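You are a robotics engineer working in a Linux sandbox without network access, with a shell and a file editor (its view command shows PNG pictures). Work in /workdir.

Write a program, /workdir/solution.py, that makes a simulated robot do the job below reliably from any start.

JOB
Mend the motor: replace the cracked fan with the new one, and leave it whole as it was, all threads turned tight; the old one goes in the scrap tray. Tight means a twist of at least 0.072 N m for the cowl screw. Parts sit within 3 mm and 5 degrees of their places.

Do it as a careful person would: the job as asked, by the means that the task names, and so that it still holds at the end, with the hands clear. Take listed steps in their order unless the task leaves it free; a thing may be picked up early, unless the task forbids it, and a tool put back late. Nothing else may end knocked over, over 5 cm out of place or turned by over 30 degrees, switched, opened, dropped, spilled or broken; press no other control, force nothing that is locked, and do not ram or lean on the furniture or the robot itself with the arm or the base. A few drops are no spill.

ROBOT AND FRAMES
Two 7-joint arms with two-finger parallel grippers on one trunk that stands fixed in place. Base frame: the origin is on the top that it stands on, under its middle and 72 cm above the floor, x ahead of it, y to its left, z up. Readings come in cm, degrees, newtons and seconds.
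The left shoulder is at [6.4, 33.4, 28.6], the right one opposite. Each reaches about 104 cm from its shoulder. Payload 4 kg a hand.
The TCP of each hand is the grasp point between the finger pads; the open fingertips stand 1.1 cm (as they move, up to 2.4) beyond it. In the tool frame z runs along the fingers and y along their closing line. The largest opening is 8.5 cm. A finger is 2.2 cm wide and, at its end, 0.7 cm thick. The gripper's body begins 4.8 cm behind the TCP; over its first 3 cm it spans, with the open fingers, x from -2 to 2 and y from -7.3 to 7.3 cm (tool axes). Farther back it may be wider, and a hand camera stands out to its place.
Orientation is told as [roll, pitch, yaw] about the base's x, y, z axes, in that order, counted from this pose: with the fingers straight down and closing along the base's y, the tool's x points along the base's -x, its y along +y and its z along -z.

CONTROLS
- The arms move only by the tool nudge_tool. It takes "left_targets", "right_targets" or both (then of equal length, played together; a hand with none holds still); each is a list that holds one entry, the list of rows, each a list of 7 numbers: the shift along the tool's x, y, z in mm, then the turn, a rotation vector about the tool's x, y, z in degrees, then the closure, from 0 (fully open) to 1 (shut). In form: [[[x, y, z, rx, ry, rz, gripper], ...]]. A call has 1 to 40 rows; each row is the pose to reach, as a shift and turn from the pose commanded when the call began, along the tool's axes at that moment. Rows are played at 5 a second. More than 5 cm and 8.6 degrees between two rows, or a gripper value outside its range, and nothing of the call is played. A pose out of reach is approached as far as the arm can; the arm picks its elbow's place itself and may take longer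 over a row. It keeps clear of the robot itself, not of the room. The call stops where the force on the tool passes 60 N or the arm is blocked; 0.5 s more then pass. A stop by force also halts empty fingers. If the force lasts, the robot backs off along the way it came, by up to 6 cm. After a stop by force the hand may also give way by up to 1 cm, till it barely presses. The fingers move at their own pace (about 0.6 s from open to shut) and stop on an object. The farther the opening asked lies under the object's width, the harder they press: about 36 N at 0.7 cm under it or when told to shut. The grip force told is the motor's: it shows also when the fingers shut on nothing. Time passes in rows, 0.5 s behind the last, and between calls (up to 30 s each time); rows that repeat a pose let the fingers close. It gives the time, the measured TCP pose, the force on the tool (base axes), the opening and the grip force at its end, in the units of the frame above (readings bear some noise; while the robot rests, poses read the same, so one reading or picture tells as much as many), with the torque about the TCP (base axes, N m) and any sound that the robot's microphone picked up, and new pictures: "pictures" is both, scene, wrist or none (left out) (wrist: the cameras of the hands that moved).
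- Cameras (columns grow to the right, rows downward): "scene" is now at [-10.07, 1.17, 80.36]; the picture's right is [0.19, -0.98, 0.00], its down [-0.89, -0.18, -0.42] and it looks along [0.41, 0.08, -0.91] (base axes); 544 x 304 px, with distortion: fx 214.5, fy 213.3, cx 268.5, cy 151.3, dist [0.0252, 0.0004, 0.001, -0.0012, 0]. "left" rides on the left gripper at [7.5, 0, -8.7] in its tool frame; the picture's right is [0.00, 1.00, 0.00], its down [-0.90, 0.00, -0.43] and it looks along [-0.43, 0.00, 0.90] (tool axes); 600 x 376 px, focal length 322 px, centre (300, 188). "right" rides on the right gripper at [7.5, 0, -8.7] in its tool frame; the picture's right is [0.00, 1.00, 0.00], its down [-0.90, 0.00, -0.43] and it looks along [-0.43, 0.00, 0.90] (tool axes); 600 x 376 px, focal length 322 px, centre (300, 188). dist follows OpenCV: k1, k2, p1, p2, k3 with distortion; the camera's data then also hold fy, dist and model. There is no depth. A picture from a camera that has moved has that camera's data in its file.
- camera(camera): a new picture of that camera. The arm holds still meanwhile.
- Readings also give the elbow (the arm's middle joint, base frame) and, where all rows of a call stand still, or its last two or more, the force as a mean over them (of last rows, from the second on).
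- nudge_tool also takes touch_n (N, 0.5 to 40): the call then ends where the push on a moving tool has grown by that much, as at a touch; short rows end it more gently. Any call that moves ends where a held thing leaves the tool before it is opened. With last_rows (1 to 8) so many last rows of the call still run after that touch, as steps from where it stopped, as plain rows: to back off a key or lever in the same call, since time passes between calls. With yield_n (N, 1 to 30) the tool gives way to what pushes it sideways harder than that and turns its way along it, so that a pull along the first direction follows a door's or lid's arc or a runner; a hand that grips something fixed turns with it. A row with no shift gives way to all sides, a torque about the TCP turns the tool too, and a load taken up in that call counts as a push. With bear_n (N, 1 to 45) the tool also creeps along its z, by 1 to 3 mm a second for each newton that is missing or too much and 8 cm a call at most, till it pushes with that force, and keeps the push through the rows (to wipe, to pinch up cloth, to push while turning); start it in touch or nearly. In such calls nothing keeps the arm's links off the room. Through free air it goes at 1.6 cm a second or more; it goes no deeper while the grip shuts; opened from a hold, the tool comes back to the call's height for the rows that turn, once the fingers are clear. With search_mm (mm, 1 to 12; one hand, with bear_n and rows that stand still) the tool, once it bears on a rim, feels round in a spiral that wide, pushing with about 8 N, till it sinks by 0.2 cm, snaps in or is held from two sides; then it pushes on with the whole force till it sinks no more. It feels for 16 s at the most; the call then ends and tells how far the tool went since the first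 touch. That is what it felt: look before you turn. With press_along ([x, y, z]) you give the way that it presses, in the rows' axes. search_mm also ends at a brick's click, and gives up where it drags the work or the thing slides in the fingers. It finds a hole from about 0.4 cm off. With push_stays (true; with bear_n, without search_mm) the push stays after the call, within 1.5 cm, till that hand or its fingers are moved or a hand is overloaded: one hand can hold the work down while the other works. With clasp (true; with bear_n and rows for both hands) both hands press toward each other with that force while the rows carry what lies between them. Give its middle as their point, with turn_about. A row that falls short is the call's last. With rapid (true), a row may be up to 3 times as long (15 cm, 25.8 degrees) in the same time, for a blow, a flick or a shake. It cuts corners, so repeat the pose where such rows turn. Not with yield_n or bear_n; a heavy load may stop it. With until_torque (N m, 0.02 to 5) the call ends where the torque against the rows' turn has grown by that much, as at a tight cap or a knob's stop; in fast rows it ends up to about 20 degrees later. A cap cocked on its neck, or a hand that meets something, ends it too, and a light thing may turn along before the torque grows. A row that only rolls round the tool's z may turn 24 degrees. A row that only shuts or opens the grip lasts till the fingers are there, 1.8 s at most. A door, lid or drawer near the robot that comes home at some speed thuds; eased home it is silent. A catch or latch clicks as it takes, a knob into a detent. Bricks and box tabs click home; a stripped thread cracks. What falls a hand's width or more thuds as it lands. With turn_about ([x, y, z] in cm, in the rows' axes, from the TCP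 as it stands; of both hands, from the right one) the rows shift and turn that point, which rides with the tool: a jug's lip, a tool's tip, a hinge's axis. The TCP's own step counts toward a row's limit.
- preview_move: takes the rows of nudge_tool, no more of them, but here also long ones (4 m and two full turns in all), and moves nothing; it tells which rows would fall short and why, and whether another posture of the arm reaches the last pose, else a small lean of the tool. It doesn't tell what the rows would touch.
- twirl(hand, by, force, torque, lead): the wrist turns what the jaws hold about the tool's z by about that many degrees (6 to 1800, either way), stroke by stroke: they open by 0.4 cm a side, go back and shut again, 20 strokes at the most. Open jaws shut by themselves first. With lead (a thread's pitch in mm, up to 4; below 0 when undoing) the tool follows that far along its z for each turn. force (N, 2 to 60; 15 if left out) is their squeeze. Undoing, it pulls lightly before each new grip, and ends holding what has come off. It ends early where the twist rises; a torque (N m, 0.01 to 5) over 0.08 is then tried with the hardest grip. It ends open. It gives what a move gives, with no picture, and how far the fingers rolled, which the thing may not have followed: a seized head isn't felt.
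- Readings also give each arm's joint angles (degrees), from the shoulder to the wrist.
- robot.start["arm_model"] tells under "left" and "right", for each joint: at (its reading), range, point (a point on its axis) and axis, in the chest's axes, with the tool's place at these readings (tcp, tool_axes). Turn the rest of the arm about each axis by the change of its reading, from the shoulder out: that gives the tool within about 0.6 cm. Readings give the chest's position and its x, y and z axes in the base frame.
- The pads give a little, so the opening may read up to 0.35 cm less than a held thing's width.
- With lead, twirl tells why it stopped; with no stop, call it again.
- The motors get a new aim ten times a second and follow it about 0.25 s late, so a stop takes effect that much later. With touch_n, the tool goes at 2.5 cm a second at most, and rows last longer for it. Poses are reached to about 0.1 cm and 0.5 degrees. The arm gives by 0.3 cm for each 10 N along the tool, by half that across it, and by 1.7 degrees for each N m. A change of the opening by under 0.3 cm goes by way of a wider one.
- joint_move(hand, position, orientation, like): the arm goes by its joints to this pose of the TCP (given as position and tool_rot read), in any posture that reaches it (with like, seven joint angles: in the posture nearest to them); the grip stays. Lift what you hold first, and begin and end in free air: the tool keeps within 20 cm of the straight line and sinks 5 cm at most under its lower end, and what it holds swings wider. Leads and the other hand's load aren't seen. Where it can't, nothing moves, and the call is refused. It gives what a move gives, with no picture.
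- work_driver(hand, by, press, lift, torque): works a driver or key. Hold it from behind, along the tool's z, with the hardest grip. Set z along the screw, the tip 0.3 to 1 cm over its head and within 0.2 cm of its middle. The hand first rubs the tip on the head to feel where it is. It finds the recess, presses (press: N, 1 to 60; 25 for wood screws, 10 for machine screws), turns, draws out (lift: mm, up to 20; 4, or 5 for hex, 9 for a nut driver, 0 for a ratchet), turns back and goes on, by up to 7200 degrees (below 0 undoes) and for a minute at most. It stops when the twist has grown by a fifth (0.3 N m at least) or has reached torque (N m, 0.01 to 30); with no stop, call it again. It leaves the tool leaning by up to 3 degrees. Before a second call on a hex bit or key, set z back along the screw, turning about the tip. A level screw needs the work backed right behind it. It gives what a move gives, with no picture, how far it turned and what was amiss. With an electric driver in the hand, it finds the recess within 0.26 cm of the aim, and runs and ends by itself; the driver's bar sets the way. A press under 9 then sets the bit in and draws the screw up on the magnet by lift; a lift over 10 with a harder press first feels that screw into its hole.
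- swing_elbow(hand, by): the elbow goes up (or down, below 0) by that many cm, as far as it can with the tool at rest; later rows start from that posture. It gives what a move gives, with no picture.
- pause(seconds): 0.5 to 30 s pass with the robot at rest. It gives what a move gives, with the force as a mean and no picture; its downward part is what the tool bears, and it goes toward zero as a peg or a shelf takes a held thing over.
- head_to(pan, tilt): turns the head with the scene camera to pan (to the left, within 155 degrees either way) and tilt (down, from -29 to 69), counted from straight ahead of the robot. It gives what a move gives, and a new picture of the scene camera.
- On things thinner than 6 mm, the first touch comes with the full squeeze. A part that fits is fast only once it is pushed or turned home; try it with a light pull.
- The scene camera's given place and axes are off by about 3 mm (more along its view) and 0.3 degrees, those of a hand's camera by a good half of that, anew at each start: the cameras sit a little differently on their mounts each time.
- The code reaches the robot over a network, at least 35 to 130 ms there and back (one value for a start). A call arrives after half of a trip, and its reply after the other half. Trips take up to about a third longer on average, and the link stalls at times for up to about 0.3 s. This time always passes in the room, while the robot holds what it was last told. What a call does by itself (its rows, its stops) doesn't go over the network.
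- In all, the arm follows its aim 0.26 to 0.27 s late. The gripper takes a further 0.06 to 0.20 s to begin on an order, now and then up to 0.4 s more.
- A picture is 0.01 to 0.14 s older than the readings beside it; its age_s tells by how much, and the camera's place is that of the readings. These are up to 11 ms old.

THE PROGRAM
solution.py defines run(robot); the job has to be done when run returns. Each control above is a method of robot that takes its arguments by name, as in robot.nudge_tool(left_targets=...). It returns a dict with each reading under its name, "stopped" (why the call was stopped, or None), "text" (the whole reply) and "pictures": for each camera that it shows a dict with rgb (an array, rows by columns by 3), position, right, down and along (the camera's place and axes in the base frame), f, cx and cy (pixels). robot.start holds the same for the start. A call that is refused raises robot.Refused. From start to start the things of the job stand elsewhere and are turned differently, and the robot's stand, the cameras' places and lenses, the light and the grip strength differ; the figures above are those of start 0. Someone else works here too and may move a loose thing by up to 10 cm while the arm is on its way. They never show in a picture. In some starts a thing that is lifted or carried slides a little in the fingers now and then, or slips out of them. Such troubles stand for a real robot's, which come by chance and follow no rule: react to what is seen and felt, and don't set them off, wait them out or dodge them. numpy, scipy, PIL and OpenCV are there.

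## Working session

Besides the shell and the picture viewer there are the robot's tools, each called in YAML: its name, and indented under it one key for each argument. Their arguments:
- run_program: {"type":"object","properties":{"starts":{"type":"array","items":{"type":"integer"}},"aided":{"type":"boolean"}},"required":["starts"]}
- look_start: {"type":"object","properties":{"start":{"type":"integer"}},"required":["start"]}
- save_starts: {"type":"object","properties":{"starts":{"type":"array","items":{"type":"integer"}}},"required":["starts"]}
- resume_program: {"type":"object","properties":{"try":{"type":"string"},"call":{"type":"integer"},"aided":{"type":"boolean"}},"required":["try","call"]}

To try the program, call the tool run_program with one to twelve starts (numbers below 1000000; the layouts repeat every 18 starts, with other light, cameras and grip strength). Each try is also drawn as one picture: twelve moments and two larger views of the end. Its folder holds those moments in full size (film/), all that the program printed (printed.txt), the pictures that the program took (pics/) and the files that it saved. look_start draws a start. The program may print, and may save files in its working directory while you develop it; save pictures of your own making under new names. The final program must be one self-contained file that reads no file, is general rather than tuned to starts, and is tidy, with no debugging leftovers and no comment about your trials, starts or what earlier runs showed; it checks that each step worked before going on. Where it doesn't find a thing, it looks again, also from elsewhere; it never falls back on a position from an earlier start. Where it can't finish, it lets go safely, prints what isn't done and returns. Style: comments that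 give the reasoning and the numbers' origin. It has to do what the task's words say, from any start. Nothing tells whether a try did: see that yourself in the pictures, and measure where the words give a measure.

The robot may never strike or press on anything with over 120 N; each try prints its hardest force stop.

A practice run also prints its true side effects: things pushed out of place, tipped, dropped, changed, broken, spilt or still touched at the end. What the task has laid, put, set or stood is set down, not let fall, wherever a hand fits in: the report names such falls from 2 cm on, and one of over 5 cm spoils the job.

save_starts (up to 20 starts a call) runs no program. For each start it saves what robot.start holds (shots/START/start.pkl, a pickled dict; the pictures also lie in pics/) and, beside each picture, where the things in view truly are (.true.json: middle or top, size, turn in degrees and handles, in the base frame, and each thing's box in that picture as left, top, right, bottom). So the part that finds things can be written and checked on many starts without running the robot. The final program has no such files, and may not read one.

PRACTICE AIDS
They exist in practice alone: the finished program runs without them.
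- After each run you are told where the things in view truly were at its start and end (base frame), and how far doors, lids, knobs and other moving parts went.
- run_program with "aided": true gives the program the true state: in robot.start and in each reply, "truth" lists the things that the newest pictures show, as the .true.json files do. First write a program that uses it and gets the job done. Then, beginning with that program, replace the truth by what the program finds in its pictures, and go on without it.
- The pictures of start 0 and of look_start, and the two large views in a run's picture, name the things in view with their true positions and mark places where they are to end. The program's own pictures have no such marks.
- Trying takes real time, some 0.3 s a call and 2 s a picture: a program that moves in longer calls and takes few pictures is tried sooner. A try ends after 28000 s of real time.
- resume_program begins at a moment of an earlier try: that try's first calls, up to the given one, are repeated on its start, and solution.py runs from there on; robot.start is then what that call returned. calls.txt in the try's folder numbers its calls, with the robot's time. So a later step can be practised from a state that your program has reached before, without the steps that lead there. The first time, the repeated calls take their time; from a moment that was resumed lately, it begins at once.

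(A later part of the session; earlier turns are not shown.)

```bash
cd /workdir; cat src/0_head* src/a_geometry.py src/b_picture.py
```

```text
"""Replaces the cracked fan of a motor that stands upright on a bench.

The two cowl screws are undone with the electric driver, the cowl is laid aside, the cracked fan
goes into the scrap tray and the new one onto the shaft. Then the cowl is put back, its screws are
tightened, and the driver is returned to its stand. Things are found by their colours and measured
by fitting their edges in the hand cameras' pictures.

Lengths are in cm and angles in degrees, in the base frame unless told otherwise.
"""
import cv2
import numpy as np
from scipy.ndimage import maximum_filter1d
from scipy.optimize import least_squares
from scipy.spatial.transform import Rotation

# ------------------------------------------------------------------------------------ geometry

UP = np.array([0.0, 0.0, 1.0])


class Trouble(Exception):
    """A step that can't be made to work."""


class Stuck(Trouble):
    """A part that should be loose doesn't come off."""


class Slipped(Exception):
    """What an arm carried has left its fingers."""

    def __init__(self, arm):
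        super().__init__(f'the {arm.load.name} slipped out of the fingers')
        self.arm = arm


def wrap(angle, period=360.0):
    return (angle + period / 2) % period - period / 2


def direction(angle):
    return np.array([np.cos(np.radians(angle)), np.sin(np.radians(angle)), 0.0])


def angle_of(vector):
    return np.degrees(np.arctan2(vector[..., 1], vector[..., 0]))


def apart(a, b):
    """Distance as seen from above."""
    return np.linalg.norm(np.asarray(a)[..., :2] - np.asarray(b)[..., :2], axis=-1)


def rotation(vector):
    return Rotation.from_rotvec(vector, degrees=True).as_matrix()


def rotation_vector(matrix):
    return Rotation.from_matrix(matrix).as_rotvec(degrees=True)


class Pose:
    """A frame: its origin p, and its axes as the columns of R."""

    def __init__(self, p=(0, 0, 0), R=np.eye(3)):
        self.p, self.R = np.array(p, float), np.array(R, float)

    def __call__(self, points):
        return np.asarray(points, float) @ self.R.T + self.p

    def __matmul__(self, other):
        return Pose(self(other.p), self.R @ other.R)

    def inverse(self):
        return Pose(-self.R.T @ self.p, self.R.T)

    def shifted(self, by):
        return Pose(self.p + by, self.R)

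    def changed(self, by):
        """Shifted by by[:3] along its own axes and turned by by[3:] about them."""
        return self @ Pose(by[:3], rotation(by[3:]))

    @property
    def lean(self):
        """Rotation vector that tips the vertical onto the z axis, be that up or down."""
        axis = np.cross(UP, self.R[:, 2] * np.sign(self.R[2, 2]))
        size = np.linalg.norm(axis)
        return axis * np.degrees(np.arcsin(min(size, 1))) / max(size, 1e-9)

    @property
    def tilt(self):
        return np.linalg.norm(self.lean)

    @property
    def heading(self):
        """Where the x axis points once the lean is taken out. A hand's camera is on that side."""
        return angle_of(rotation(-self.lean) @ self.R[:, 0])


def standing(p, heading):
    """Frame of a thing that stands upright."""
    return Pose(p, rotation(UP * heading))


def hanging(p, heading, lean=(0, 0, 0)):
    """Frame of a hand with its fingers down."""
    return Pose(p, rotation(lean) @ rotation(UP * heading) @ np.diag([1.0, -1.0, -1.0]))


# ------------------------------------------------------------------------------------ pictures

# Colours are told apart in the plane of log(R/G) and log(B/G), where light and shade drop out
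# and a camera's cast is a shift by 0.1 at most: hue range in degrees, least distance from grey.
HUES = {'green': (185, 232, 0.2), 'blue': (100, 152, 0.35), 'red': (-18, 14, 0.5),
        'orange': (-66, -18, 0.27)}


class Picture:
    """A picture with its camera's place. For a hand camera, that is put right by the error of
    its mount, as far as the arm knows it by now."""

    def __init__(self, data, arm=None):
        self.arm = arm
        # The fingertips are about 13 cm from the lens, so each cm of opening frees 12 px a side.
        self.gap = 12.0 * arm.read('width') if arm else np.inf
        self.rgb = cv2.GaussianBlur(data['rgb'].astype(np.float32), (0, 0), 0.6)
        self.given = Pose(data['position'], np.array([data['right'], data['down'], data['along']]).T)
        self.focal = np.array([data['f'], data.get('fy', data['f'])])
        self.centre = np.array([data['cx'], data['cy']])
        self.dist = np.array(data.get('dist', np.zeros(5)), float)
        red, green, blue = np.moveaxis(self.rgb + 4, 2, 0)
        a, b = np.log(red / green), np.log(blue / green)
        hue, strength = np.degrees(np.arctan2(b, a)), np.hypot(a, b)
        self.masks = {name: ((hue - low) % 360 < high - low) & (strength > least)
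                      for name, (low, high, least) in HUES.items()}
        # Black and white are judged against the bench, which takes the exposure out.
        bench = self.masks['green']
        self.level = np.median(green[bench] if bench.sum() > 2000 else green)
        self.masks['white'] = (strength < 0.25) & (red > 0.8 * self.level)
        self.masks['dark'] = np.maximum(red, green) < 0.75 * self.level

    @property
    def camera(self):
        return self.given.changed(self.arm.mount) if self.arm else self.given

    def project(self, points, camera=None):
        """Pixels of points; those behind or far beside the camera come out far off the picture."""
        local = (camera or self.camera).inverse()(points)
        x, y = np.moveaxis(local[..., :2] / np.maximum(local[..., 2:], 1e-3), -1, 0)
        r2 = np.minimum(x * x + y * y, 3.0)
        k1, k2, p1, p2, k3 = self.dist
        scale = 1 + r2 * (k1 + r2 * (k2 + r2 * k3))
        bent = np.stack([x * scale + 2 * p1 * x * y + p2 * (r2 + 2 * x * x),
                         y * scale + 2 * p2 * x * y + p1 * (r2 + 2 * y * y)], -1)
        return np.where(r2[..., None] < 3.0, bent * self.focal + self.centre, -1e4)

    def sees(self, pixels, margin=2):
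        """Whether pixels lie in the picture and are not behind the hand's own fingers, which
        fill its lower part except for the gap between them."""
        rows, columns = self.rgb.shape[:2]
        x, y = pixels[..., 0], pixels[..., 1]
        inside = (x >= margin) & (x < columns - margin) & (y >= margin) & (y < rows - margin)
        return inside & ((y < 0.56 * rows) | (np.abs(x - self.centre[0]) < self.gap))

    def colours(self, pixels):
        """Colours between the pixels' centres, as shares of the bench's brightness."""
        grid = pixels.reshape(-1, pixels.shape[-2], 2).astype(np.float32)
        found = cv2.remap(self.rgb, grid, None, cv2.INTER_LINEAR, borderMode=cv2.BORDER_REPLICATE)
        return found.reshape(pixels.shape[:-1] + (3,)) / self.level

    def shows(self, colour, pixels):
        mask = self.masks[colour]
        x = np.clip(np.rint(pixels[..., 0]).astype(int), 0, mask.shape[1] - 1)
        y = np.clip(np.rint(pixels[..., 1]).astype(int), 0, mask.shape[0] - 1)
        return mask[y, x]


TRAY_HEIGHT = 4.0


class Bench:
    """Map of the bench in 1 cm cells: where it is bare, and how high things stand on it."""

    UNKNOWN_HEIGHT = 27.0       # as high as the tallest thing here, the standing leaflet

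    def __init__(self):
        x, y = np.meshgrid(np.arange(-60.0, 111), np.arange(-105.0, 106), indexing='ij')
        self.cells = np.stack([x, y, 0 * x], -1)
        self.bare = np.zeros(x.shape, bool)
        self.red = np.zeros(x.shape, bool)      # only the tray is red
        self.steepness = np.zeros(x.shape)
        self.things = {}        # name: (place, radius, height) of what has been recognised

    def add(self, picture):
        """The steepest view of a cell decides, as it is the least hidden and can't look in under
        anything. Older views count for a little less, as things may be moved."""
        pixels = picture.project(self.cells)
        rays = self.cells - picture.camera.p
        steepness = -rays[..., 2] / np.linalg.norm(rays, axis=-1)
        # The scene camera has the arms in its way, so it only fills in.
        steepness *= 1.0 if picture.arm else 0.6
        bare = picture.shows('green', pixels)
        self.steepness *= 0.995
        better = picture.sees(pixels) & (steepness > self.steepness) & (bare | bool(picture.arm))
        self.bare[better], self.steepness[better] = bare[better], steepness[better]
        self.red[better] = picture.shows('red', pixels)[better]

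    def heights(self):
        """What is not bare counts as tall, unless it is a known thing or lies off the bench."""
        taken = (~self.bare & ~self.red).astype(np.uint8)
        _, labels, stats, _ = cv2.connectedComponentsWithStats(self.bare.astype(np.uint8))
        outline = np.zeros_like(taken)
        if len(stats) > 1:
            largest = (labels == 1 + stats[1:, cv2.CC_STAT_AREA].argmax()).astype(np.uint8)
            cv2.fillConvexPoly(outline, cv2.convexHull(cv2.findNonZero(largest)), 1)
        taken &= cv2.erode(outline, np.ones((7, 7)))
        for place, radius, height in self.things.values():
            taken[apart(self.cells, place) < radius + 0.3 * height] = 0     # with what it hides
        heights = self.UNKNOWN_HEIGHT * cv2.morphologyEx(taken, cv2.MORPH_OPEN, np.ones((5, 5)))
        heights[self.red] = np.maximum(heights[self.red], TRAY_HEIGHT)
        for place, radius, height in self.things.values():
            near = apart(self.cells, place) < radius
            heights[near] = np.maximum(heights[near], height)
        return heights

    def back(self, front):
        """The way across the bench toward its back, given a place near its front edge."""
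        bare = self.cells[self.bare & (apart(self.cells, front) < 45)]
        middle, (length, width), angle = cv2.minAreaRect(bare[:, :2].astype(np.float32))
        across = direction(angle + 90 * (length > width))
        return across * np.sign((np.r_[middle, 0] - front) @ across)

    def index(self, points):
        cell = np.rint(np.asarray(points)[..., :2] - self.cells[0, 0, :2]).astype(int)
        return tuple(np.moveaxis(np.clip(cell, 0, np.array(self.bare.shape) - 1), -1, 0))

    def room(self, taken):
        """Each cell's distance from the nearest taken one."""
        return cv2.distanceTransform((~taken).astype(np.uint8), cv2.DIST_L2, cv2.DIST_MASK_PRECISE)

    def tops(self, points, radius):
        """For each point, how high things stand within radius of it."""
        heights = self.heights()
        return np.array([heights[apart(self.cells, p) <= radius].max(initial=0) for p in points])
```

```bash
cd /workdir; cat src/c_vision.py
```

```text
# ------------------------------------------------------------------------------ fitting shapes

def stroke(start, end, count):
    """Points on a straight line, short of its ends, and the way along it."""
    start, end = np.array(start, float), np.array(end, float)
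    shares = (np.arange(count)[:, None] + 1) / (count + 1)
    return start + shares * (end - start), np.tile((end - start) / np.linalg.norm(end - start), (count, 1))


def join(lines):
    return tuple(map(np.concatenate, zip(*lines)))


def ring(radius, z, count):
    angles = (np.arange(count) + 0.5) * 360 / count
    return (np.array([radius * direction(a) + z * UP for a in angles]),
            np.array([direction(a + 90) for a in angles]))


def spokes(inner, outer, z, number, count):
    return join(stroke(inner * direction(a) + z * UP, outer * direction(a) + z * UP, count)
                for a in np.arange(number) * 360 / number)


def oblong(x, y, z, count):
    corners = np.array([[x, -y, z], [x, y, z], [-x, y, z], [-x, -y, z]])
    return join(stroke(corners[i - 1], corners[i], count) for i in range(4))


def edge(line, colour, frame=Pose()):
    """The border of a face that lies to the left of the line and has more of that colour than
    what lies beyond. The face looks along the z axis of frame."""
    points, along = line
    count = len(points)
    return (frame(points), along @ frame.R.T, np.tile(frame.R[:, 2], (count, 1)),
            np.tile(np.array(colour, float), (count, 1)), np.zeros(count))


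def bar(line, width, colour=(0, 0, 0)):
    """A thin bar. Without a colour, it only has to differ alike from both its sides."""
    return edge(line, colour)[:4] + (np.full(len(line[0]), width),)


class Shape:
    """The edges and bars that a thing shows, as points in its own frame."""

    CLEAR = 0.08    # contrast that counts as seen: several times the grain of the worst camera

    def __init__(self, *marks):
        self.points, self.along, self.facing, self.colour, self.width = join(marks)

    def drawn(self, picture, pose):
        """Where the marks would be: pixels, the way across them, how far to both sides their
        contrast is taken, and whether the camera can see them."""
        points = pose(self.points)
        pixels = picture.project(points)
        along = picture.project(pose(self.points + 0.02 * self.along)) - pixels
        along /= np.linalg.norm(along, axis=1, keepdims=True) + 1e-9
        rays = picture.camera.p - points
        distance = np.linalg.norm(rays, axis=1)
        facing = np.sum(rays * (self.facing @ pose.R.T), 1) > 0.08 * distance
        sides = 1.0 + 0.5 * self.width * picture.focal[0] / distance
        return pixels, along[:, ::-1] * [1, -1], sides, facing & picture.sees(pixels, 4)

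    def contrast(self, picture, pixels, across, sides):
        middle = picture.colours(pixels)
        left, right = (picture.colours(pixels + way * across * sides[:, None]) for way in (1, -1))
        ridge = np.sqrt(np.maximum(np.sum((middle - left) * (middle - right), -1), 0))
        ridge *= np.sum((2 * middle - left - right) * self.colour, -1) >= 0
        return np.where(self.width > 0, ridge, np.sum((left - right) * self.colour, -1))

    def slide(self, picture, poses, reach):
        """Slides the drawing of each pose over the picture, by up to reach pixels. Returns the
        pose and the shift that fit best. A mark that should show but doesn't counts against."""
        steps = np.arange(-reach, reach + 0.1)
        shifts = np.stack(np.meshgrid(steps, steps), -1).reshape(-1, 1, 2)
        best = (-np.inf,)
        for pose in poses:
            pixels, across, sides, shown = self.drawn(picture, pose)
            contrast = np.maximum(self.contrast(picture, pixels + shifts, across, sides), 0)
            scores = (np.tanh(contrast / (2 * self.CLEAR)) - 0.3) @ shown
            if scores.max() > best[0]:
                best = (scores.max(), pose, shifts[scores.argmax(), 0])
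        return best[1:]

    def match(self, picture, pose, reach, shift=0):
        """Looks across each mark for its place, to a fraction of a pixel. Returns these places,
        the way across, and a weight from 1 (just where expected) to 0 (not found)."""
        pixels, across, sides, shown = self.drawn(picture, pose)
        steps = np.arange(-reach, reach + 0.1, 0.25)[:, None]
        contrast = self.contrast(picture, pixels + shift + steps[..., None] * across, across, sides)
        peak = (contrast * (1 - 0.5 * (steps / reach) ** 2)).argmax(0)
        height = contrast[peak, np.arange(len(peak))]
        crest = np.maximum(contrast - 0.7 * height, 0) * (np.abs(steps - steps[peak, 0]) < 1.3)
        offset = np.sum(crest * steps, 0) / (crest.sum(0) + 1e-9)
        found = shown & (height > self.CLEAR) & (height > 1.05 * np.maximum(contrast[0], contrast[-1]))
        return pixels + shift + across * offset[:, None], across, found / (1 + (3 * offset / reach) ** 2)

    def fit(self, pictures, placed, spread, shift=0):
        """Least squares for the unknowns of placed, which gives the thing's pose for each picture.
        spread is how far each may be from 0. Returns them, and the share of marks that agree."""
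        unknown = np.zeros(len(spread))
        for reach in (4.0, 3.0, 2.0, 2.0, 2.0):
            matches = [self.match(picture, pose, reach, shift)
                       for picture, pose in zip(pictures, placed(unknown * spread))]
            shift = 0

            def misses(guess):
                return np.concatenate([0.5 * guess] + [
                    np.sum((picture.project(pose(self.points)) - places) * across, 1) * np.sqrt(weights)
                    for picture, pose, (places, across, weights)
                    in zip(pictures, placed(guess * spread), matches)])
            unknown = least_squares(misses, unknown, method='lm').x
        shown = sum(self.drawn(picture, pose)[3].sum() for picture, pose in zip(pictures, placed(unknown * spread)))
        return unknown * spread, sum(np.sum(weights > 0.4) for _, _, weights in matches) / max(shown, 20)

    def place(self, picture, poses, reach, spread, pivot=Pose()):
        """The best of poses, refined. It may shift along and turn about the axes of pivot, a frame
        that rides with it, as far as spread says."""
        pose, shift = self.slide(picture, poses, reach)

        def placed(change):
            return [(pose @ pivot).changed(change) @ pivot.inverse()]
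        change, share = self.fit([picture], placed, np.array(spread, float), shift)
        return placed(change)[0], share


def spots(picture, looks, near, within, lift=0.0):
    """Likely places of a thing that stands lift above the bench, the best first, with a score up
    to 1. Each entry of looks is a colour that has to show (or with 'not' must not), at some height,
    between two radii around the thing's axis. The shares multiply, so no colour alone makes a find."""
    step = 0.5
    offsets = np.arange(-within - 15, within + 15, step)
    cells = np.stack(np.meshgrid(near[0] + offsets, near[1] + offsets, [lift]), -1)[:, :, 0]
    scores = (apart(cells, near) < within).astype(np.float32)
    for colour, z, inner, outer in looks:
        pixels = picture.project(cells + z * UP)
        shows = picture.shows(colour.split()[-1], pixels) ^ colour.startswith('not')
        shows = np.where(picture.sees(pixels), shows, 0.15 if inner == 0 else 0.5).astype(np.float32)
        radii = step * np.hypot(*np.indices((2 * int(outer / step) + 1,) * 2) - int(outer / step))
        kernel = ((radii >= inner) & (radii <= outer)).astype(np.float32)
        scores *= cv2.filter2D(shows, -1, kernel / kernel.sum())
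    found = []
    while len(found) < 3 and scores.max() > 0.08:
        found.append((scores.max(), cells[np.unravel_index(scores.argmax(), scores.shape)]))
        scores[apart(cells, found[-1][1]) < 8] = 0
    return found


# ----------------------------------------------------------------------------------- the things
# Sizes are measured from hand camera pictures of the parts, to about 0.02 cm for the marks.

SCREW_OUT, SCREW_TOP = 5.8, 13.2    # tight screw heads: from the axis along the ears, and height
LUG_END = 6.9                       # the lugs under the ears end this far from the axis
STAND_TOP, TRAY_FLOOR = 7.0, 0.4
RED, GREY = np.array([1.0, 0, 0]), np.full(3, 1 / 3)
FREE = (1, 1, 1, 10, 10, 10)        # how far a fit may shift and turn a thing that can lie anyhow
FALLEN_LEAST = 0.4                  # seen aslant, a part hides up to half of its own marks


def grille(z, colour=(0, 0, 0)):
    return bar(join([ring(2.87, z, 36), ring(3.66, z, 44), spokes(2.2, 4.2, z, 6, 6)]), 0.2, colour)


def wall(z, way):
    """The cowl's outline: its foot on the side that faces the camera, its top on the other."""
    points, along, _, colour, width = edge(ring(4.59, z, 50), (0, -1, 0))
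    return points, along, way * points * [1, 1, 0] / 4.59, colour, width


def around(line, colour, number, frame=Pose()):
    return [edge(line, colour, standing((0, 0, 0), a) @ frame) for a in np.arange(number) * 360 / number]


def prong(root, end, half_width, z, count):
    corners = [[root, -half_width, z], [end, -half_width, z], [end, half_width, z], [root, half_width, z]]
    return join(stroke(a, b, count) for a, b in zip(corners, corners[1:]))


def fan_shape(against_bench):
    """Disc, hub, bore and ten blades. The bore is shorter along x, as the shaft is along the ears."""
    return Shape(edge(ring(3.6, 0.22, 50), against_bench), edge(ring(1.19, 2.2, 16), GREY),
                 edge(oblong(0.32, 0.435, 2.2, 5), -GREY), bar(spokes(2.1, 3.5, 1.0, 10, 4), 0.12, GREY))


class Kind:
    """A kind of thing. Its frame has its origin in the middle of its foot, with z up. All kinds
    look the same after half a turn."""

    def __init__(self, name, looks, shape, least, radius, height, foot=0.0, round_=True,
                 give=(1, 1, 0, 0, 0, 10), seat=None, width=None, opening=None, grip_height=0.0):
        self.name, self.looks, self.shape = name, looks, shape
        self.least = least      # share of its marks that must agree; wrong fits stay below it
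        self.radius, self.height, self.round = radius, height, round_
        self.foot, self.seat = foot, seat   # the height of its origin off the motor, and on it
        self.give = give        # how far a fit off the motor may shift (cm) and turn it (degrees)
        self.width, self.opening, self.grip_height = width, opening, grip_height

    def best_fit(self, picture, poses, leeway, give):
        """The pose that fits best within leeway cm of one of poses, however it is turned, and the
        share of the marks that agree."""
        distance = np.linalg.norm(poses[0]([0, 0, self.height]) - picture.camera.p)
        # A round thing's middle shows at any turn. The turn comes next, and is chosen once more
        # when all else fits, as only a few marks tell one blade or spoke from the next.
        for step, reach in ((180 if self.round else 6, np.ceil(leeway * picture.focal[0] / distance)),
                            (4, 2), (12 if self.round else 90, 0)):
            turned = [pose.changed([0, 0, 0, 0, 0, a]) for pose in poses for a in range(0, 180, step)]
            pose, share = self.shape.place(picture, turned, reach, give, Pose(UP * self.grip_height))
            poses = [pose]
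        return pose, share

    def fitted(self, picture, poses, leeway, give):
        pose, share = self.best_fit(picture, poses, leeway, give)
        return pose if share >= self.least else None

    def find(self, picture, near, within):
        """Its pose if it stands upright within so many cm of near, or None."""
        for _, place in spots(picture, self.looks, near, within):
            # The colours tell its middle to about a seventh of its size.
            pose = self.fitted(picture, [standing(place + self.foot * UP, 0)], 0.6 + 0.2 * self.radius, self.give)
            if pose:
                return pose
        return None

    def fallen(self, picture, near, within):
        """Its pose if it lies within so many cm of near, on or against whatever is there, or None.
        A picture has no depth, so all heights up to the motor's are tried, with all leans."""
        middle, fits = UP * self.looks[0][1], []
        for lift in (0.4, 1.5, 2.7, 4.0, 5.5, 7.0, 10.0, 13.0, 15.0):
            # A steep part stands on the bench with its rim, which tells how high its middle is.
            tilts = [tilt for tilt in range(0, 76, 15) if tilt <= 30 or abs(3.6 * np.sin(np.radians(tilt)) - lift) < 1]
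            leans = [tilt * direction(a) for tilt in tilts for a in np.linspace(0, 360, 1 + tilt // 4, False)]
            for score, place in spots(picture, self.looks[:2], near, within, lift)[:2]:
                if score > 0.4:
                    poses = [Pose(place + middle, rotation(lean)) @ Pose(-middle) for lean in leans]
                    fits.append(self.best_fit(picture, poses, 0.9, FREE))
        # A fit that is seen edge-on has too few marks to be trusted.
        fits = [(pose, share) for pose, share in fits if self.shape.drawn(picture, pose)[3].mean() > 0.6]
        pose, share = max(fits, key=lambda fit: fit[1], default=(None, 0))
        return pose if share >= FALLEN_LEAST else None

    def on_motor(self, picture, motor):
        """Its pose if it is on the motor, be it home or lying askew on top, or None."""
        seat, give = motor.shifted(UP * self.seat), (0.5, 0.5, 0.5, 4, 4, 10)
        askew = [seat.changed([0, 0, z, x, y, 0]) for z in (0.7, 1.5, 2.3) for x in (-10, 0, 10) for y in (-10, 0, 10)]
        return self.fitted(picture, [seat], 0.5, give) or self.fitted(picture, askew, 1.5, give)

    def held(self, picture, hand, grip):
        """Its frame in the hand's frame, or None. The pads fix it along y, but between them it can
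        slide and swing, so a poor fit is tried again from all such places."""
        pads = Pose([0, 0, 1.5])
        slid = [[x, 0, z, 0, swing, 0] for x in np.arange(-0.6, 0.7, 0.3) for z in np.arange(-0.3, 1.6, 0.3)
                for swing in np.arange(-18, 19, 3)]
        best, most = None, self.least
        for changes, reach in (([np.zeros(6)], 8), (slid, 3)):
            poses = [(hand @ pads).changed(change) @ pads.inverse() @ grip for change in changes]
            pose, share = self.shape.place(picture, poses, reach, (0.3, 0.2, 0.3, 1, 3, 3), grip.inverse() @ pads)
            if share >= most:
                best, most = hand.inverse() @ pose, share
            if most >= self.least + 0.15:
                break
        return best


# The motor is known by its plate and by its cowl's grille high above that. x runs along the ears.
MOTOR = Kind('motor', [('orange', 1.2, 0, 8), ('green', 0, 10, 14), ('dark', 15.8, 0, 4.2)],
             Shape(edge(oblong(8.475, 7.475, 1.2, 30), RED), grille(15.8, (0, 0, 1))),
             least=0.55, radius=7.0, height=17.0, round_=False)
# Cowl and fans are held by the knob or hub, with the fingertips 0.2 cm short of grille or blades.
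COWL = Kind('cowl', [('dark', 2.5, 0, 4.5), ('not green', 4.6, 0, 1.2), ('not dark', 2.5, 6.5, 8),
                     ('green', 0, 7.5, 9)],
            Shape(grille(3.35), wall(0.2, 1), wall(3.16, -1),
                  *around(prong(4.9, 6.72, 0.96, 0.3, 4), (0, -1, 0), 2)),
            least=0.45, radius=6.8, height=4.6, seat=12.4, width=2.8, opening=4.6, grip_height=6.0)
FAN = dict(radius=3.7, height=2.2, seat=12.9, width=2.4, opening=4.2, grip_height=3.7)
NEW_FAN = Kind('new fan', [('white', 0.6, 0, 3.4), ('not white', 0, 4.2, 5.5), ('green', 0, 4.2, 5.5)],
               fan_shape(RED), least=0.6, **FAN)
OLD_FAN = Kind('cracked fan', [('orange', 0.6, 0, 3.4), ('not orange', 0, 4.2, 5.5)],
               fan_shape((1, -1, 0)), least=0.4, **FAN)
# The driver's origin is its bit's tip. Black pads face along x, a white cross is on top, and the
# way bar runs along y. In its stand it may lean by 2 degrees.
PAD = Pose((2.124, 0, 15.71), rotation([0, 90, 0]))
DRIVER = Kind('driver', [('blue', 12.5, 0, 2), ('blue', 17, 0, 2), ('blue', 22, 0, 2), ('not blue', 17, 3.5, 6),
                         ('green', 0, 10, 14)],
              Shape(*around(oblong(3.225, 1.29, 0, 14), (0, 0, -1), 2, PAD),
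                    *around(prong(0.11, 0.5, 0.11, 21.9, 2), RED, 4)),
              least=0.7, radius=3.2, height=21.9, foot=0.8, round_=False, give=(1, 1, 0.1, 1.5, 1.5, 10),
              width=4.2, opening=6.6, grip_height=18.6)
TRAY = Kind('scrap tray', [('red', 3, 0, 8), ('not red', 3, 9.5, 12)],
            Shape(edge(oblong(8, 7, TRAY_HEIGHT, 16), (1, -1, 0))),
            least=0.55, radius=7.0, height=TRAY_HEIGHT, round_=False, give=(1, 1, 0.3, 0, 0, 10))
FAN_IN_TRAY = [('orange', 1.0, 0, 3.4), ('red', TRAY_FLOOR, 4.2, 5.0)]
STAND_HOLE = Shape(edge(ring(0.47, STAND_TOP, 24), -GREY))


def way_bar(picture, driver):
    """Whether the driver is set to drive in, and on which side (1 or -1 along its y) the bar
    sticks out; None if that doesn't show. It drives in with the green end pushed in, and then the
    red end sticks out. Glare may pale the end, so it is told by how it differs from all beside it."""
    def tints(places):
        pixels = picture.project(driver([[[0, side * y, z] for y, z in places] for side in (1, -1)]))
        colours = np.log(picture.colours(pixels) + 0.04)
        return colours - colours.mean(-1, keepdims=True)
    ends = tints([(2.9, z) for z in np.linspace(9.2, 10.8, 9)])
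    beside = tints([(2.9, 8.0), (3.8, 9.0), (3.8, 10.0), (3.8, 11.0), (3.2, 12.0)])
    odd = np.linalg.norm(ends[:, :, None] - beside[:, None], axis=-1).min(2).mean(1)
    if odd.max() < 0.05 + 2 * odd.min():
        return None
    red, green, _ = ends[odd.argmax()].mean(0)
    return red > green, 1 - 2 * odd.argmax()
```

```bash
cd /workdir; cat src/d_arm.py
```

```text
# ---------------------------------------------------------------------------------------- arms

# From arm_model: the links' lengths up to the TCP. An elbow that bends by 2 to 145 degrees keeps
# the wrist 24.3 to 73.5 cm from the shoulder.
UPPER_ARM, FOREARM, HAND_LENGTH = 42.1, 31.4, 31.0
NEAREST, FARTHEST = 24.3, 73.5
TOP_HEIGHT = 49.0       # higher up, the wrist can't keep the fingers pointing down
FINGER_DEPTH = 2.4      # the fingertips stand up to this far beyond the TCP
CAMERA_OUT = 10.5       # how far the hand camera sticks out sideways ...
CAMERA_UP = 6.0         # ... from this far above the TCP on
WIDEST = 8.5
LEVEL_TOOL = np.diag([-1.0, 1.0, -1.0])     # the tool's axes at roll, pitch and yaw 0


class Arm:
    """One arm. It works with the elbow up and the fingers down, so that its posture follows from
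    the TCP's place and the hand's heading alone."""

    def __init__(self, job, name):
        self.job, self.robot, self.name = job, job.robot, name
        start = job.robot.start
        model = start['arm_model'][name]
        chest = Pose(start['chest position'], np.array(start['chest axes']).T)
        joints = chest(model['point'])
        self.shoulder = np.array([joints[0, 0], joints[0, 1], joints[1, 2]])
        self.swing_sign = np.sign(model['axis'][0][2])  # +1: joint 1 counts as bearings do
        self.closure = 0.0
        self.load = None        # the kind of part in the fingers ...
        self.grip = None        # ... and its frame in the tool's frame
        self.mount = np.zeros(6)
        self.calibrated = False

    def read(self, what):
        return np.array(self.job.readings[f'{self.name}_{what}'])

    @property
    def pose(self):
        turn = Rotation.from_euler('xyz', self.read('tool_rot'), degrees=True).as_matrix()
        return Pose(self.read('position'), turn @ LEVEL_TOOL)

    def bearing(self, p):
        return angle_of(np.asarray(p) - self.shoulder)

    def twist(self, pose):
        """The last joint's angle in this pose; it is 0 with the camera away from the shoulder."""
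        return wrap(pose.heading - self.bearing(pose.p))

    def slack(self, pose):
        """By how many cm the pose is within reach."""
        span = np.linalg.norm(pose([0, 0, -HAND_LENGTH]) - self.shoulder)
        return min(span - NEAREST, FARTHEST - span)

    def leaning(self, p, heading):
        """The most upright pose at p that is within reach: a lean moves the wrist in or out."""
        axis = direction(self.bearing(p) + 90)
        for tilt in sorted(np.arange(-24.0, 25.0), key=abs):
            pose = hanging(p, heading, axis * tilt)
            if self.slack(pose) >= 1.0:
                return pose
        return hanging(p, heading)

    def nudge(self, rows, **options):
        rows = [[float(x) for x in row] + [self.closure] for row in rows]
        reply = self.job.call('nudge_tool', **{f'{self.name}_targets': [rows]}, **options)
        if self.load and self.read('width') < self.load.width - 1.0:
            raise Slipped(self)
        return reply

    def rows_to(self, poses):
        steps = [self.pose.inverse() @ pose for pose in poses]
        return [np.r_[step.p * 10, rotation_vector(step.R)] for step in steps]

    def follow(self, path, stride=4.0, **options):
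        """Goes through the poses of path in even rows, with short ones at both ends so that
        nothing jerks. Returns why it was stopped, if it was."""
        path = [self.pose] + list(path)
        steps = [a.inverse() @ b for a, b in zip(path, path[1:])]
        turns = [rotation_vector(step.R) for step in steps]
        # Rows may differ by 5 cm and 8.6 degrees; 7 degrees leave room for the pose's error.
        marks = np.cumsum([0] + [max(np.linalg.norm(step.p) / stride, np.linalg.norm(turn) / 7, 1e-6)
                                 for step, turn in zip(steps, turns)])
        count = int(np.ceil(marks[-1]))
        paces = np.ones(count) if count < 3 else np.r_[0.35, np.ones(count), 0.35]
        poses = []
        for mark in np.cumsum(paces) / paces.sum() * marks[-1]:
            i = min(np.searchsorted(marks, mark) - 1, len(steps) - 1)
            share = (mark - marks[i]) / (marks[i + 1] - marks[i])
            poses.append(path[i].changed(np.r_[steps[i].p, turns[i]] * share))
        # 24 rows turn by less than half a turn, so a rotation vector can't be taken the other way.
        for part in np.array_split(np.arange(len(poses)), np.ceil(len(poses) / 24)):
            stopped = self.nudge(self.rows_to([poses[i] for i in part]), **options)['stopped']
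            if stopped:
                return stopped
        return None

    def is_at(self, pose):
        miss = self.pose.inverse() @ pose
        return np.linalg.norm(miss.p) < 1.5 and np.linalg.norm(rotation_vector(miss.R)) < 5

    def move(self, *path, stride=4.0):
        """A move through free air, which has to arrive. A low elbow may be in the trunk's way."""
        stopped = self.follow(path, stride)
        if not stopped and not self.is_at(path[-1]) and apart(self.pose.p, path[-1].p) < 3:
            self.raise_elbow()
            stopped = self.follow(path[-1:], stride)
        if stopped or not self.is_at(path[-1]):
            raise Trouble(f'the {self.name} arm did not arrive ({stopped or "out of reach"})')

    def rise(self, by, stride=4.0):
        self.move(self.pose.shifted(UP * by), stride=stride)

    def settle(self, goal, point=(0, 0, 0), within=0.06):
        """Brings a point that rides with the tool to where goal has it. Poses are reached to
        0.1 cm and 0.5 degrees only, but are read far better, so the miss is sent again. Small
        errors of angle are made up for by a shift, as the joints don't follow tiny turns."""
        for _ in range(6):
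            now = self.pose
            miss = goal(point) - now(point)
            if np.linalg.norm(rotation_vector(now.R.T @ goal.R)) > 0.8 or np.linalg.norm(miss) > 1:
                self.follow([goal])
            elif np.linalg.norm(miss * [1, 1, 0.4]) > within:
                self.follow([now.shifted(miss)])
            else:
                break

    def feel(self, shift, newtons, stride=0.2):
        """Goes along shift in short rows till something is touched. Returns whether it was."""
        return bool(self.follow([self.pose.shifted(shift)], stride, touch_n=newtons))

    def bear(self, newtons, rows, roll=0.0, **options):
        """Presses along the tool's z for so many rows, rolling by roll degrees in each."""
        return self.nudge([[0, 0, 0, 0, 0, roll * (i + 1)] for i in range(rows)],
                          bear_n=newtons, **options)

    def open_to(self, width):
        self.load = self.grip = None
        self.closure = 1 - width / WIDEST
        self.nudge([np.zeros(6)] * 2)

    def shut(self):
        self.closure = 1.0
        self.nudge([np.zeros(6)] * 2)
        return self.read('width')

    def raise_elbow(self):
        """With the hand near the shoulder, the elbow creeps sideways and down toward the trunk."""
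        span = self.pose([0, 0, -HAND_LENGTH]) - self.shoulder
        length = np.linalg.norm(span)
        bend = np.arccos(min((UPPER_ARM ** 2 + length ** 2 - FOREARM ** 2) / (2 * UPPER_ARM * length), 1))
        highest = self.shoulder[2] + UPPER_ARM * np.sin(np.arcsin(span[2] / length) + bend)
        if highest - self.read('elbow')[2] > 5.0:
            self.job.call('swing_elbow', hand=self.name, by=25)

    def straighten(self):
        """Brings the arm into the plane through its shoulder and hand, with the last joint in the
        middle of its range. Left to itself the arm twists its upper arm and may end at a joint's
        limit. This is done high up, as a move by the joints may sag by 5 cm."""
        now = self.pose
        height = min(max(now.p[2], 40.0 + (self.grip.p[2] if self.load else 0)), TOP_HEIGHT)
        self.follow([now.shifted(UP * (height - now.p[2]))])
        bearing = self.bearing(now.p)
        # Close to the shoulder the joints may find no way; further out they do.
        for out in (0, 6, 12):
            goal = self.leaning(np.r_[now.p[:2], height] + out * direction(bearing), bearing)
            turn = Rotation.from_matrix(goal.R @ LEVEL_TOOL).as_euler('xyz', degrees=True)
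            try:
                self.job.call('joint_move', hand=self.name, position=goal.p.tolist(), orientation=turn.tolist(),
                              like=[float(self.swing_sign * bearing), 5, 0, 85, 0, 90, 0])
                return
            except self.robot.Refused:
                continue

    def route(self, start, end):
        """Points from start to end: the straight line, bent round the trunk and the shoulders."""
        line = np.linspace(start, end, int(apart(start, end) / 1.5) + 5)
        for centre, radius in self.job.pillars():
            radius = min(radius, apart(start, centre), apart(end, centre))
            if apart(line, centre).min() < radius - 0.2:
                inside = np.flatnonzero(apart(line, centre) < radius - 0.1)
                first, last = angle_of(line[[inside[0] - 1, inside[-1] + 1]] - centre)
                # The first joint can't pass straight behind, so round the own shoulder no wrap.
                swing = last - first if centre is self.shoulder else wrap(last - first)
                arc = [centre + radius * direction(first + swing * share)
                       for share in np.linspace(0, 1, int(abs(swing) / 6) + 2)]
                line = np.vstack([line[:inside[0]], arc, line[inside[-1] + 1:]])
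        return line

    def clearance(self, points):
        """The least height of the TCP over each point that leaves 2 cm under the hand (7.3 cm to
        each side), its camera and its load, and keeps the wrist far enough from the shoulder."""
        tops = self.job.bench.tops
        least = np.maximum(tops(points, 8.0) + FINGER_DEPTH, tops(points, CAMERA_OUT + 1.5) - CAMERA_UP)
        if self.load:
            least = np.maximum(least, tops(points, self.load.radius + 1.5) + self.grip.p[2] + 0.6)
        wrist = self.shoulder[2] + np.sqrt(np.maximum(NEAREST ** 2 - apart(points, self.shoulder) ** 2, 0))
        return np.minimum(np.maximum(least, wrist - HAND_LENGTH) + 2.0, TOP_HEIGHT)

    def travel(self, goal):
        """Up, across at a height that clears all on the way, and down to goal."""
        self.job.make_way(self, self.route(self.pose.p, goal.p))
        joints = np.abs(self.read('joint angles'))
        # Joints 3 and 7 end at 175 degrees. A load is swung about only where it has to be.
        if joints[2] > (110 if self.load else 60) or max(joints[6], abs(self.twist(self.pose))) > 150:
            self.straighten()
        now = self.pose
        line = self.route(now.p, goal.p)
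        least = maximum_filter1d(self.clearance(line), 3)
        heights = np.linspace(max(now.p[2], least.max()), max(goal.p[2], least.max()), len(line))
        if self.load:
            # A load goes up late and comes down early, so that it wouldn't have far to fall.
            before, ahead = np.maximum.accumulate(least), np.maximum.accumulate(least[::-1])[::-1]
            heights = np.maximum(np.minimum(before, ahead), min(now.p[2], goal.p[2]))
        path = [now.shifted(UP * max(heights[0] - now.p[2], 0))]
        for share, p, z in zip(np.linspace(0, 1, len(line)), line, heights):
            heading = self.bearing(p) + np.interp(share, [0, 1], [self.twist(now), self.twist(goal)])
            pose = hanging([p[0], p[1], z], heading, now.lean + share * (goal.lean - now.lean))
            path.append(pose if self.slack(pose) >= 1.0 else self.leaning(pose.p, heading))
        self.move(*path, goal, stride=3.0 if self.load else 4.5)
        self.raise_elbow()
```

```bash
cd /workdir; sed -n 1,330p src/e_job.py
```

```text
# ---------------------------------------------------------------------- finding and handling

STEEP = 25.0    # the hand leans with a part up to this; beyond, it would need too much room


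def is_home(pose, seat, turn=4.0):
    """Whether a part sits where it belongs. The job allows 0.3 cm and 5 degrees."""
    miss = seat.inverse() @ pose
    return np.linalg.norm(miss.p) < 0.3 and miss.tilt < 4 and abs(wrap(miss.heading, 180)) < turn


class Workplace:
    """The robot at its bench: what it knows of the things there, and how it handles them."""

    def __init__(self, robot):
        self.robot, self.readings = robot, robot.start
        self.arms = [Arm(self, 'left'), Arm(self, 'right')]
        self.trunk = np.array(robot.start['chest position'])
        self.bench = Bench()
        self.pictures = []
        self.where = {}         # kind: its pose as last seen or left
        self.dropped = set()    # the kinds that lie as they fell
        self.making_way = False

    def call(self, control, **arguments):
        reply = getattr(self.robot, control)(**arguments)
        if 'left_position' in reply:
            self.readings = reply
        return reply

    @property
    def motor(self):
        return self.where[MOTOR]

    def note(self, kind, pose):
        self.where[kind] = pose
        self.bench.things[kind.name] = (pose.p, kind.radius, pose.p[2] + kind.height)

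    def other(self, arm):
        return self.arms[arm is self.arms[0]]

    # Choosing hands and headings.

    def pillars(self):
        """Trunk and shoulders, with the distance that a passing hand and its camera keep."""
        return [(self.trunk, 16.0)] + [(arm.shoulder, 16.0) for arm in self.arms]

    def discomfort(self, arm, poses):
        """How awkward poses of about one height are: for the last joint, for the reach, and for
        the room that the camera and the gripper's sides have."""
        heights, z = self.bench.heights(), poses[0].p[2]
        lens_room, side_room = self.bench.room(heights > z + CAMERA_UP - 1), self.bench.room(heights > z + 3)
        costs = []
        for pose in poses:
            cost = (arm.twist(pose) / 100) ** 4 + max(0, 2.0 - arm.slack(pose)) + pose.tilt / 8
            lens, sides = pose([CAMERA_OUT - 2, 0, 0]), pose([[0, 5, 0], [0, -5, 0]])
            for centre, _ in self.pillars():
                cost += max(0, 13.0 - apart(lens, centre)) + max(0, 14.0 - apart(pose.p, centre))
            cost += max(0, 7.0 - lens_room[self.bench.index(lens)])
            costs.append(cost + max(0, 4.0 - side_room[self.bench.index(sides)].min()))
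        return np.array(costs)

    def best(self, arm, poses):
        return poses[self.discomfort(arm, poses).argmin()]

    def easiest(self, arm, p):
        return self.best(arm, [arm.leaning(p, heading) for heading in range(0, 360, 15)])

    def hand_for(self, *places, fine=True):
        """The arm that is most at ease at all these places of the TCP. Fine work goes to the one
        whose camera is calibrated, unless that is much worse off."""
        def cost(arm):
            total = -(3.0 if fine else 0.6) * arm.calibrated
            for p in places:
                total += self.discomfort(arm, [self.easiest(arm, p)])[0]
                # Reaching past the trunk brings the forearm close to it.
                total += max(0, 12.0 - apart(np.linspace(arm.shoulder, p, 30), self.trunk).min())
            return total
        return min(self.arms, key=cost)

    def make_way(self, worker, line):
        """Moves the other arm aside if it is near the worker's way, best to where it is out of the
        way of all the work. The wall is at the bench's back, so the hand isn't parked that way, nor
        does it pass close by its shoulder, which would swing the elbow out."""
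        idle = self.other(worker)

        def distance(p, places):
            lanes = np.linspace(worker.shoulder, places, 10).reshape(-1, 3)
            return apart(np.linspace(idle.shoulder, p, 7)[3:, None], lanes).min()
        now = idle.pose.p
        # Two hands with their cameras need 21 cm between them; 26 leaves a margin.
        if self.making_way or distance(now, line) > 26:
            return
        work = np.vstack([line] + [place for place, _, _ in self.bench.things.values()])
        back = self.bench.back(self.where[MOTOR].p if MOTOR in self.where else line[-1])
        places = [np.r_[(idle.shoulder + 27 * direction(a))[:2], 42.0] for a in range(-150, 151, 10)]
        places = [p for p in places if (p - idle.shoulder) @ back < 3 and apart(p, self.trunk) > 22
                  and abs(idle.bearing(p) - idle.bearing(now)) < 125
                  and apart(np.linspace(now, p, 20), self.trunk).min() > min(19, apart(now, self.trunk) - 1)]
        place = max(places, default=now, key=lambda p: min(distance(p, line), 30) + 0.5 * min(distance(p, work), 34)
                    - 0.03 * apart(p, now))
        if distance(place, line) > distance(now, line) + 2:
            self.making_way = True
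            try:
                idle.travel(hanging(place, idle.bearing(place)))
            finally:
                self.making_way = False

    # Looking.

    def look(self, arm):
        picture = Picture(self.call('camera', camera=arm.name)['pictures'][arm.name], arm)
        self.pictures.append(picture)
        if not arm.load:
            self.bench.add(picture)
        return picture

    def look_round(self):
        """Three pictures of the head's camera, which together cover the bench."""
        pictures = [Picture(self.call('head_to', pan=pan, tilt=65)['pictures']['scene']) for pan in (60, -60, 0)]
        for picture in pictures:
            self.bench.add(picture)
        return pictures

    def look_down(self, arm, place, height, twist=None):
        """A picture from above place, with the hand turned as is easiest or by about twist. What
        the hand holds hides the picture's lower part, so a laden hand stands back by 4 cm."""
        p = np.r_[place[:2], max(height, arm.clearance([place])[0])]
        turns = np.arange(0, 360, 15) if twist is None else twist + np.arange(-30, 31, 15)
        pose = self.best(arm, [arm.leaning(p, arm.bearing(p) + turn) for turn in turns])
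        if arm.load:
            pose = arm.leaning(pose([-4, 0, 0]), pose.heading)
        arm.travel(pose)
        return self.look(arm)

    def within_reach(self, arm, p):
        return arm.slack(arm.leaning(p, 0)) >= 1.0 and apart(p, arm.shoulder) > 12 and apart(p, self.trunk) > 10

    def outlooks(self, arms, last):
        """Pictures to search in, from ever more places: the newest ones, a hand's from high over
        where the thing was last, turned three ways, the head's, and a hand's from round about."""
        def from_above(place, twist=None):
            able = [arm for arm in arms if self.within_reach(arm, place + 40 * UP)]
            able.sort(key=lambda arm: apart(place, arm.shoulder))
            return [self.look_down(arm, place, 40.0, twist) for arm in able[:1]]
        yield self.pictures[-3:]
        for twist in (0, 110, -110):
            yield from_above(last, twist)
        yield self.look_round()
        places = self.bench.cells[::20, ::20][self.bench.room(~self.bench.bare)[::20, ::20] > 3]
        for place in sorted(places, key=lambda p: apart(p, last))[:5]:
            yield from_above(place)

    def locate(self, kind, arm=None):
        """Looks closely at the likeliest places till the thing is found. A part that has fallen
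        may turn its back on the camera, so that is looked at from three sides."""
        arms, tried = [arm] if arm else self.arms, []
        height = max(kind.height + 20, 28 if kind is TRAY or kind in self.dropped else 0)
        last = (self.where.get(kind) or self.where.get(MOTOR) or self.arms[0].pose).p * [1, 1, 0]
        looks = kind.looks[:2] if kind in self.dropped else kind.looks
        within = 35 if kind in self.where else 90

        def guesses():
            if kind in self.where:
                yield last
            for pictures in self.outlooks(arms, last):
                found = [spot for picture in pictures for spot in spots(picture, looks, last, within)]
                found = [p for _, p in sorted(found, key=lambda spot: -spot[0])
                         if any(self.within_reach(hand, p + height * UP) for hand in arms)]
                yield from [p for p in found if all(apart(p, q) > 5 for q in tried)][:1]
        for place in guesses():
            tried.append(place)
            hand = arm or self.hand_for(np.r_[place[:2], kind.height], fine=False)
            for twist in (0, 110, -110) if kind in self.dropped else (None,):
                pose = self.sight(kind, self.look_down(hand, place, height, twist), place, 14)
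                if pose:
                    return self.note(kind, pose)
        raise Trouble(f'the {kind.name} is nowhere to be seen')

    def sight(self, kind, picture, near, within):
        """The thing's pose if the picture shows it near there, on the motor or off it."""
        if kind.seat and apart(near, self.motor.p) < 5:
            pose, seat = kind.on_motor(picture, self.motor), self.motor.shifted(UP * kind.seat)
            if pose:
                # The seat is known better than one picture can tell it.
                return standing(seat.p, pose.heading) if is_home(pose, seat, 10) else pose
        return (kind.fallen if kind in self.dropped else kind.find)(picture, near, within)

    def calibrate(self, arm):
        """Fits the motor's place and the error of the camera's mount together. An error of the
        mount turns with the hand while the motor stays, and two heights tell a shift from a
        tilt, so six views give both to about 0.03 cm."""
        motor = self.motor
        pictures = []
        for height, twist in ((45, 0), (45, 120), (31, 120), (31, 0), (31, -120), (45, -120)):
            arm.travel(arm.leaning(motor.p + UP * height, arm.bearing(motor.p) + twist))
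            pictures.append(self.look(arm))
        # A first fit that knows nothing of the mount is a few pixels off in the other views.
        seen = [MOTOR.fitted(picture, [motor], 1.0, MOTOR.give) for picture in pictures]
        pictures = [picture for picture, pose in zip(pictures, seen) if pose]
        if len(pictures) < 4:
            raise Trouble("the motor can't be measured")
        motor = standing(np.median([pose.p for pose in seen if pose], 0), motor.heading)

        def placed(change):
            return [picture.given @ picture.given.changed(change[:6]).inverse() @ motor.changed(change[6:])
                    for picture in pictures]
        # The mount is off by about 0.17 cm and 0.17 degrees.
        change, _ = MOTOR.shape.fit(pictures, placed, np.array([0.17] * 6 + [1, 1, 0, 0, 0, 3]))
        arm.mount, arm.calibrated = change[:6], True
        self.note(MOTOR, motor.changed(change[6:]))

    # Taking and setting down.

    def grasps(self, arm, kind):
        """The hand's poses for holding the thing. The fingers close along the driver's bar and
        along the cowl's ears, so that the camera sees a pad, or both screws."""
        thing = self.where[kind]
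        p = thing([0, 0, kind.grip_height])
        if thing.tilt > STEEP:
            # An upright hand takes the hub or knob with a corner of its pads (2.2 cm wide).
            out = angle_of(thing.R[:, 2])
            p = thing([0, 0, kind.grip_height - FINGER_DEPTH]) + UP * FINGER_DEPTH + 1.1 * direction(out)
            return [arm.leaning(p, out + turn) for turn in (0, 180)]
        headings = thing.heading + np.array({COWL: (90, 270), DRIVER: (0, 180)}.get(kind, range(0, 360, 18)))
        poses = [hanging(p, heading, thing.lean) for heading in headings]
        return poses if arm.slack(poses[0]) >= 1.0 else [arm.leaning(p, heading) for heading in headings]

    def approach(self, arm, kind):
        """Goes to 5 cm over the thing until a picture from there shows it just as expected, as
        it may have been moved meanwhile. Returns the pose for holding it."""
        above = UP * (max(kind.height - kind.grip_height, 0) + 5.0)
        for _ in range(6):
            planned = self.best(arm, self.grasps(arm, kind))
            arm.closure = 1 - kind.opening / WIDEST
            arm.travel(planned.shifted(above))
            expected, picture = self.where[kind], self.look(arm)
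            if kind in self.dropped:
                # It was measured just now, and from here it may show only its edge.
                seen = kind.fitted(picture, [expected], 0.8, FREE) or expected
            else:
                seen = self.sight(kind, picture, expected.p, 8)
            if not seen:
                self.locate(kind, arm)
                continue
            self.note(kind, seen)
            grasp = min(self.grasps(arm, kind), key=lambda pose: abs(wrap(pose.heading - planned.heading)))
            if apart(grasp.p, planned.p) < 1.0 and abs(wrap(grasp.heading - planned.heading)) < 10:
                arm.settle(grasp.shifted(above), within=0.1)
                return grasp
        raise Trouble(f"the {kind.name} doesn't stay where it is seen")

    def grip(self, arm, kind):
        for _ in range(4):
            grasp = self.approach(arm, kind)
            touched = arm.feel(grasp.p - arm.pose.p, 8.0, 0.5)
            # A touch at the very end only means that the thing lies a little higher than measured.
            if np.linalg.norm(grasp.p - arm.pose.p) < 0.8:
                arm.settle(arm.pose.shifted(UP * 0.3) if touched else grasp)
                if abs(arm.shut() - kind.width) < 0.4:
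                    arm.load, arm.grip = kind, arm.pose.inverse() @ self.where[kind]
                    return
            arm.open_to(kind.opening + 1.0)
            arm.rise(6.0, 2.0)
            self.locate(kind, arm)
        raise Trouble(f"the {kind.name} can't be gripped")

    def take(self, arm, kind):
        """Grips the thing and lifts it clear of what it stood on or in. Returns a picture of it."""
        for _ in range(3):
            self.grip(arm, kind)
            thing, grasp = self.where[kind], arm.pose
            # Nothing here weighs over 3 N, so 12 N mean that it is still fastened.
            if arm.feel(thing.R[:, 2] * 2.0, 12.0, 0.4):
                arm.move(grasp, stride=0.3)
                self.release(arm, thing)
                raise Stuck(f"the {kind.name} doesn't come off")
            del self.bench.things[kind.name]
            self.dropped.discard(kind)
            arm.move(arm.pose.shifted(thing.R[:, 2] * 8.0 if kind is DRIVER else UP * 3.0), stride=2.0)
            picture = self.check_grip(arm)
            if thing.tilt <= STEEP:
                return picture
            self.put_aside(arm)     # there it lies flat and can be taken properly
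        raise Trouble(f"the {kind.name} doesn't lie flat")

    def check_grip(self, arm):
        """Measures where the load is in the fingers now, as it may have slid."""
        picture = self.look(arm)
        arm.grip = arm.load.held(picture, arm.pose, arm.grip) or arm.grip
        return picture

    def release(self, arm, pose):
        kind = arm.load
        arm.open_to(kind.opening)
        self.note(kind, pose)
        arm.rise(9.0 if kind is DRIVER else 6.0)

    def holding(self, arm, place, headings):
        """The easiest way to have the load upright at place: the load's pose."""
        hand = self.best(arm, [standing(place, heading) @ arm.grip.inverse() for heading in headings])
        return hand @ arm.grip

    def bring(self, arm, pose, above):
        """Carries the load to so many cm over pose, and makes sure of its place in the hand."""
        arm.travel(pose.shifted(UP * above) @ arm.grip.inverse())
        return self.check_grip(arm)

    def aim(self, arm, pose, above):
        arm.settle(pose.shifted(UP * above) @ arm.grip.inverse(), arm.grip.p)

    def over(self, arm, place, above):
        """Brings the load to so many cm over place. Returns the pose in which it will touch down
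        there, and a picture. It is upright, unless the hand would have to lean too far for that,
        or has to lean at the end of its reach; then it lands on its rim."""
        hand = self.holding(arm, place, range(0, 360, 15)) @ arm.grip.inverse()
        if hand.tilt > STEEP or arm.slack(hand) < 1.0:
            hand = self.easiest(arm, place + UP * arm.load.grip_height)
        pose = hand @ arm.grip
        pose = Pose(place + UP * arm.load.radius * np.sin(np.radians(pose.tilt)), pose.R)
        return pose, self.bring(arm, pose, above)

    def set_down(self, arm, pose, above):
        """Lowers the load, which has been brought so many cm over pose, till it stands there. If
        it meets something before, it is kept. Returns whether it was set down."""
        self.aim(arm, pose, above)
        if not arm.feel(-UP * (above - 1.0), 4.0, 0.5):
            arm.feel(-UP * 2.0, 4.0)
```

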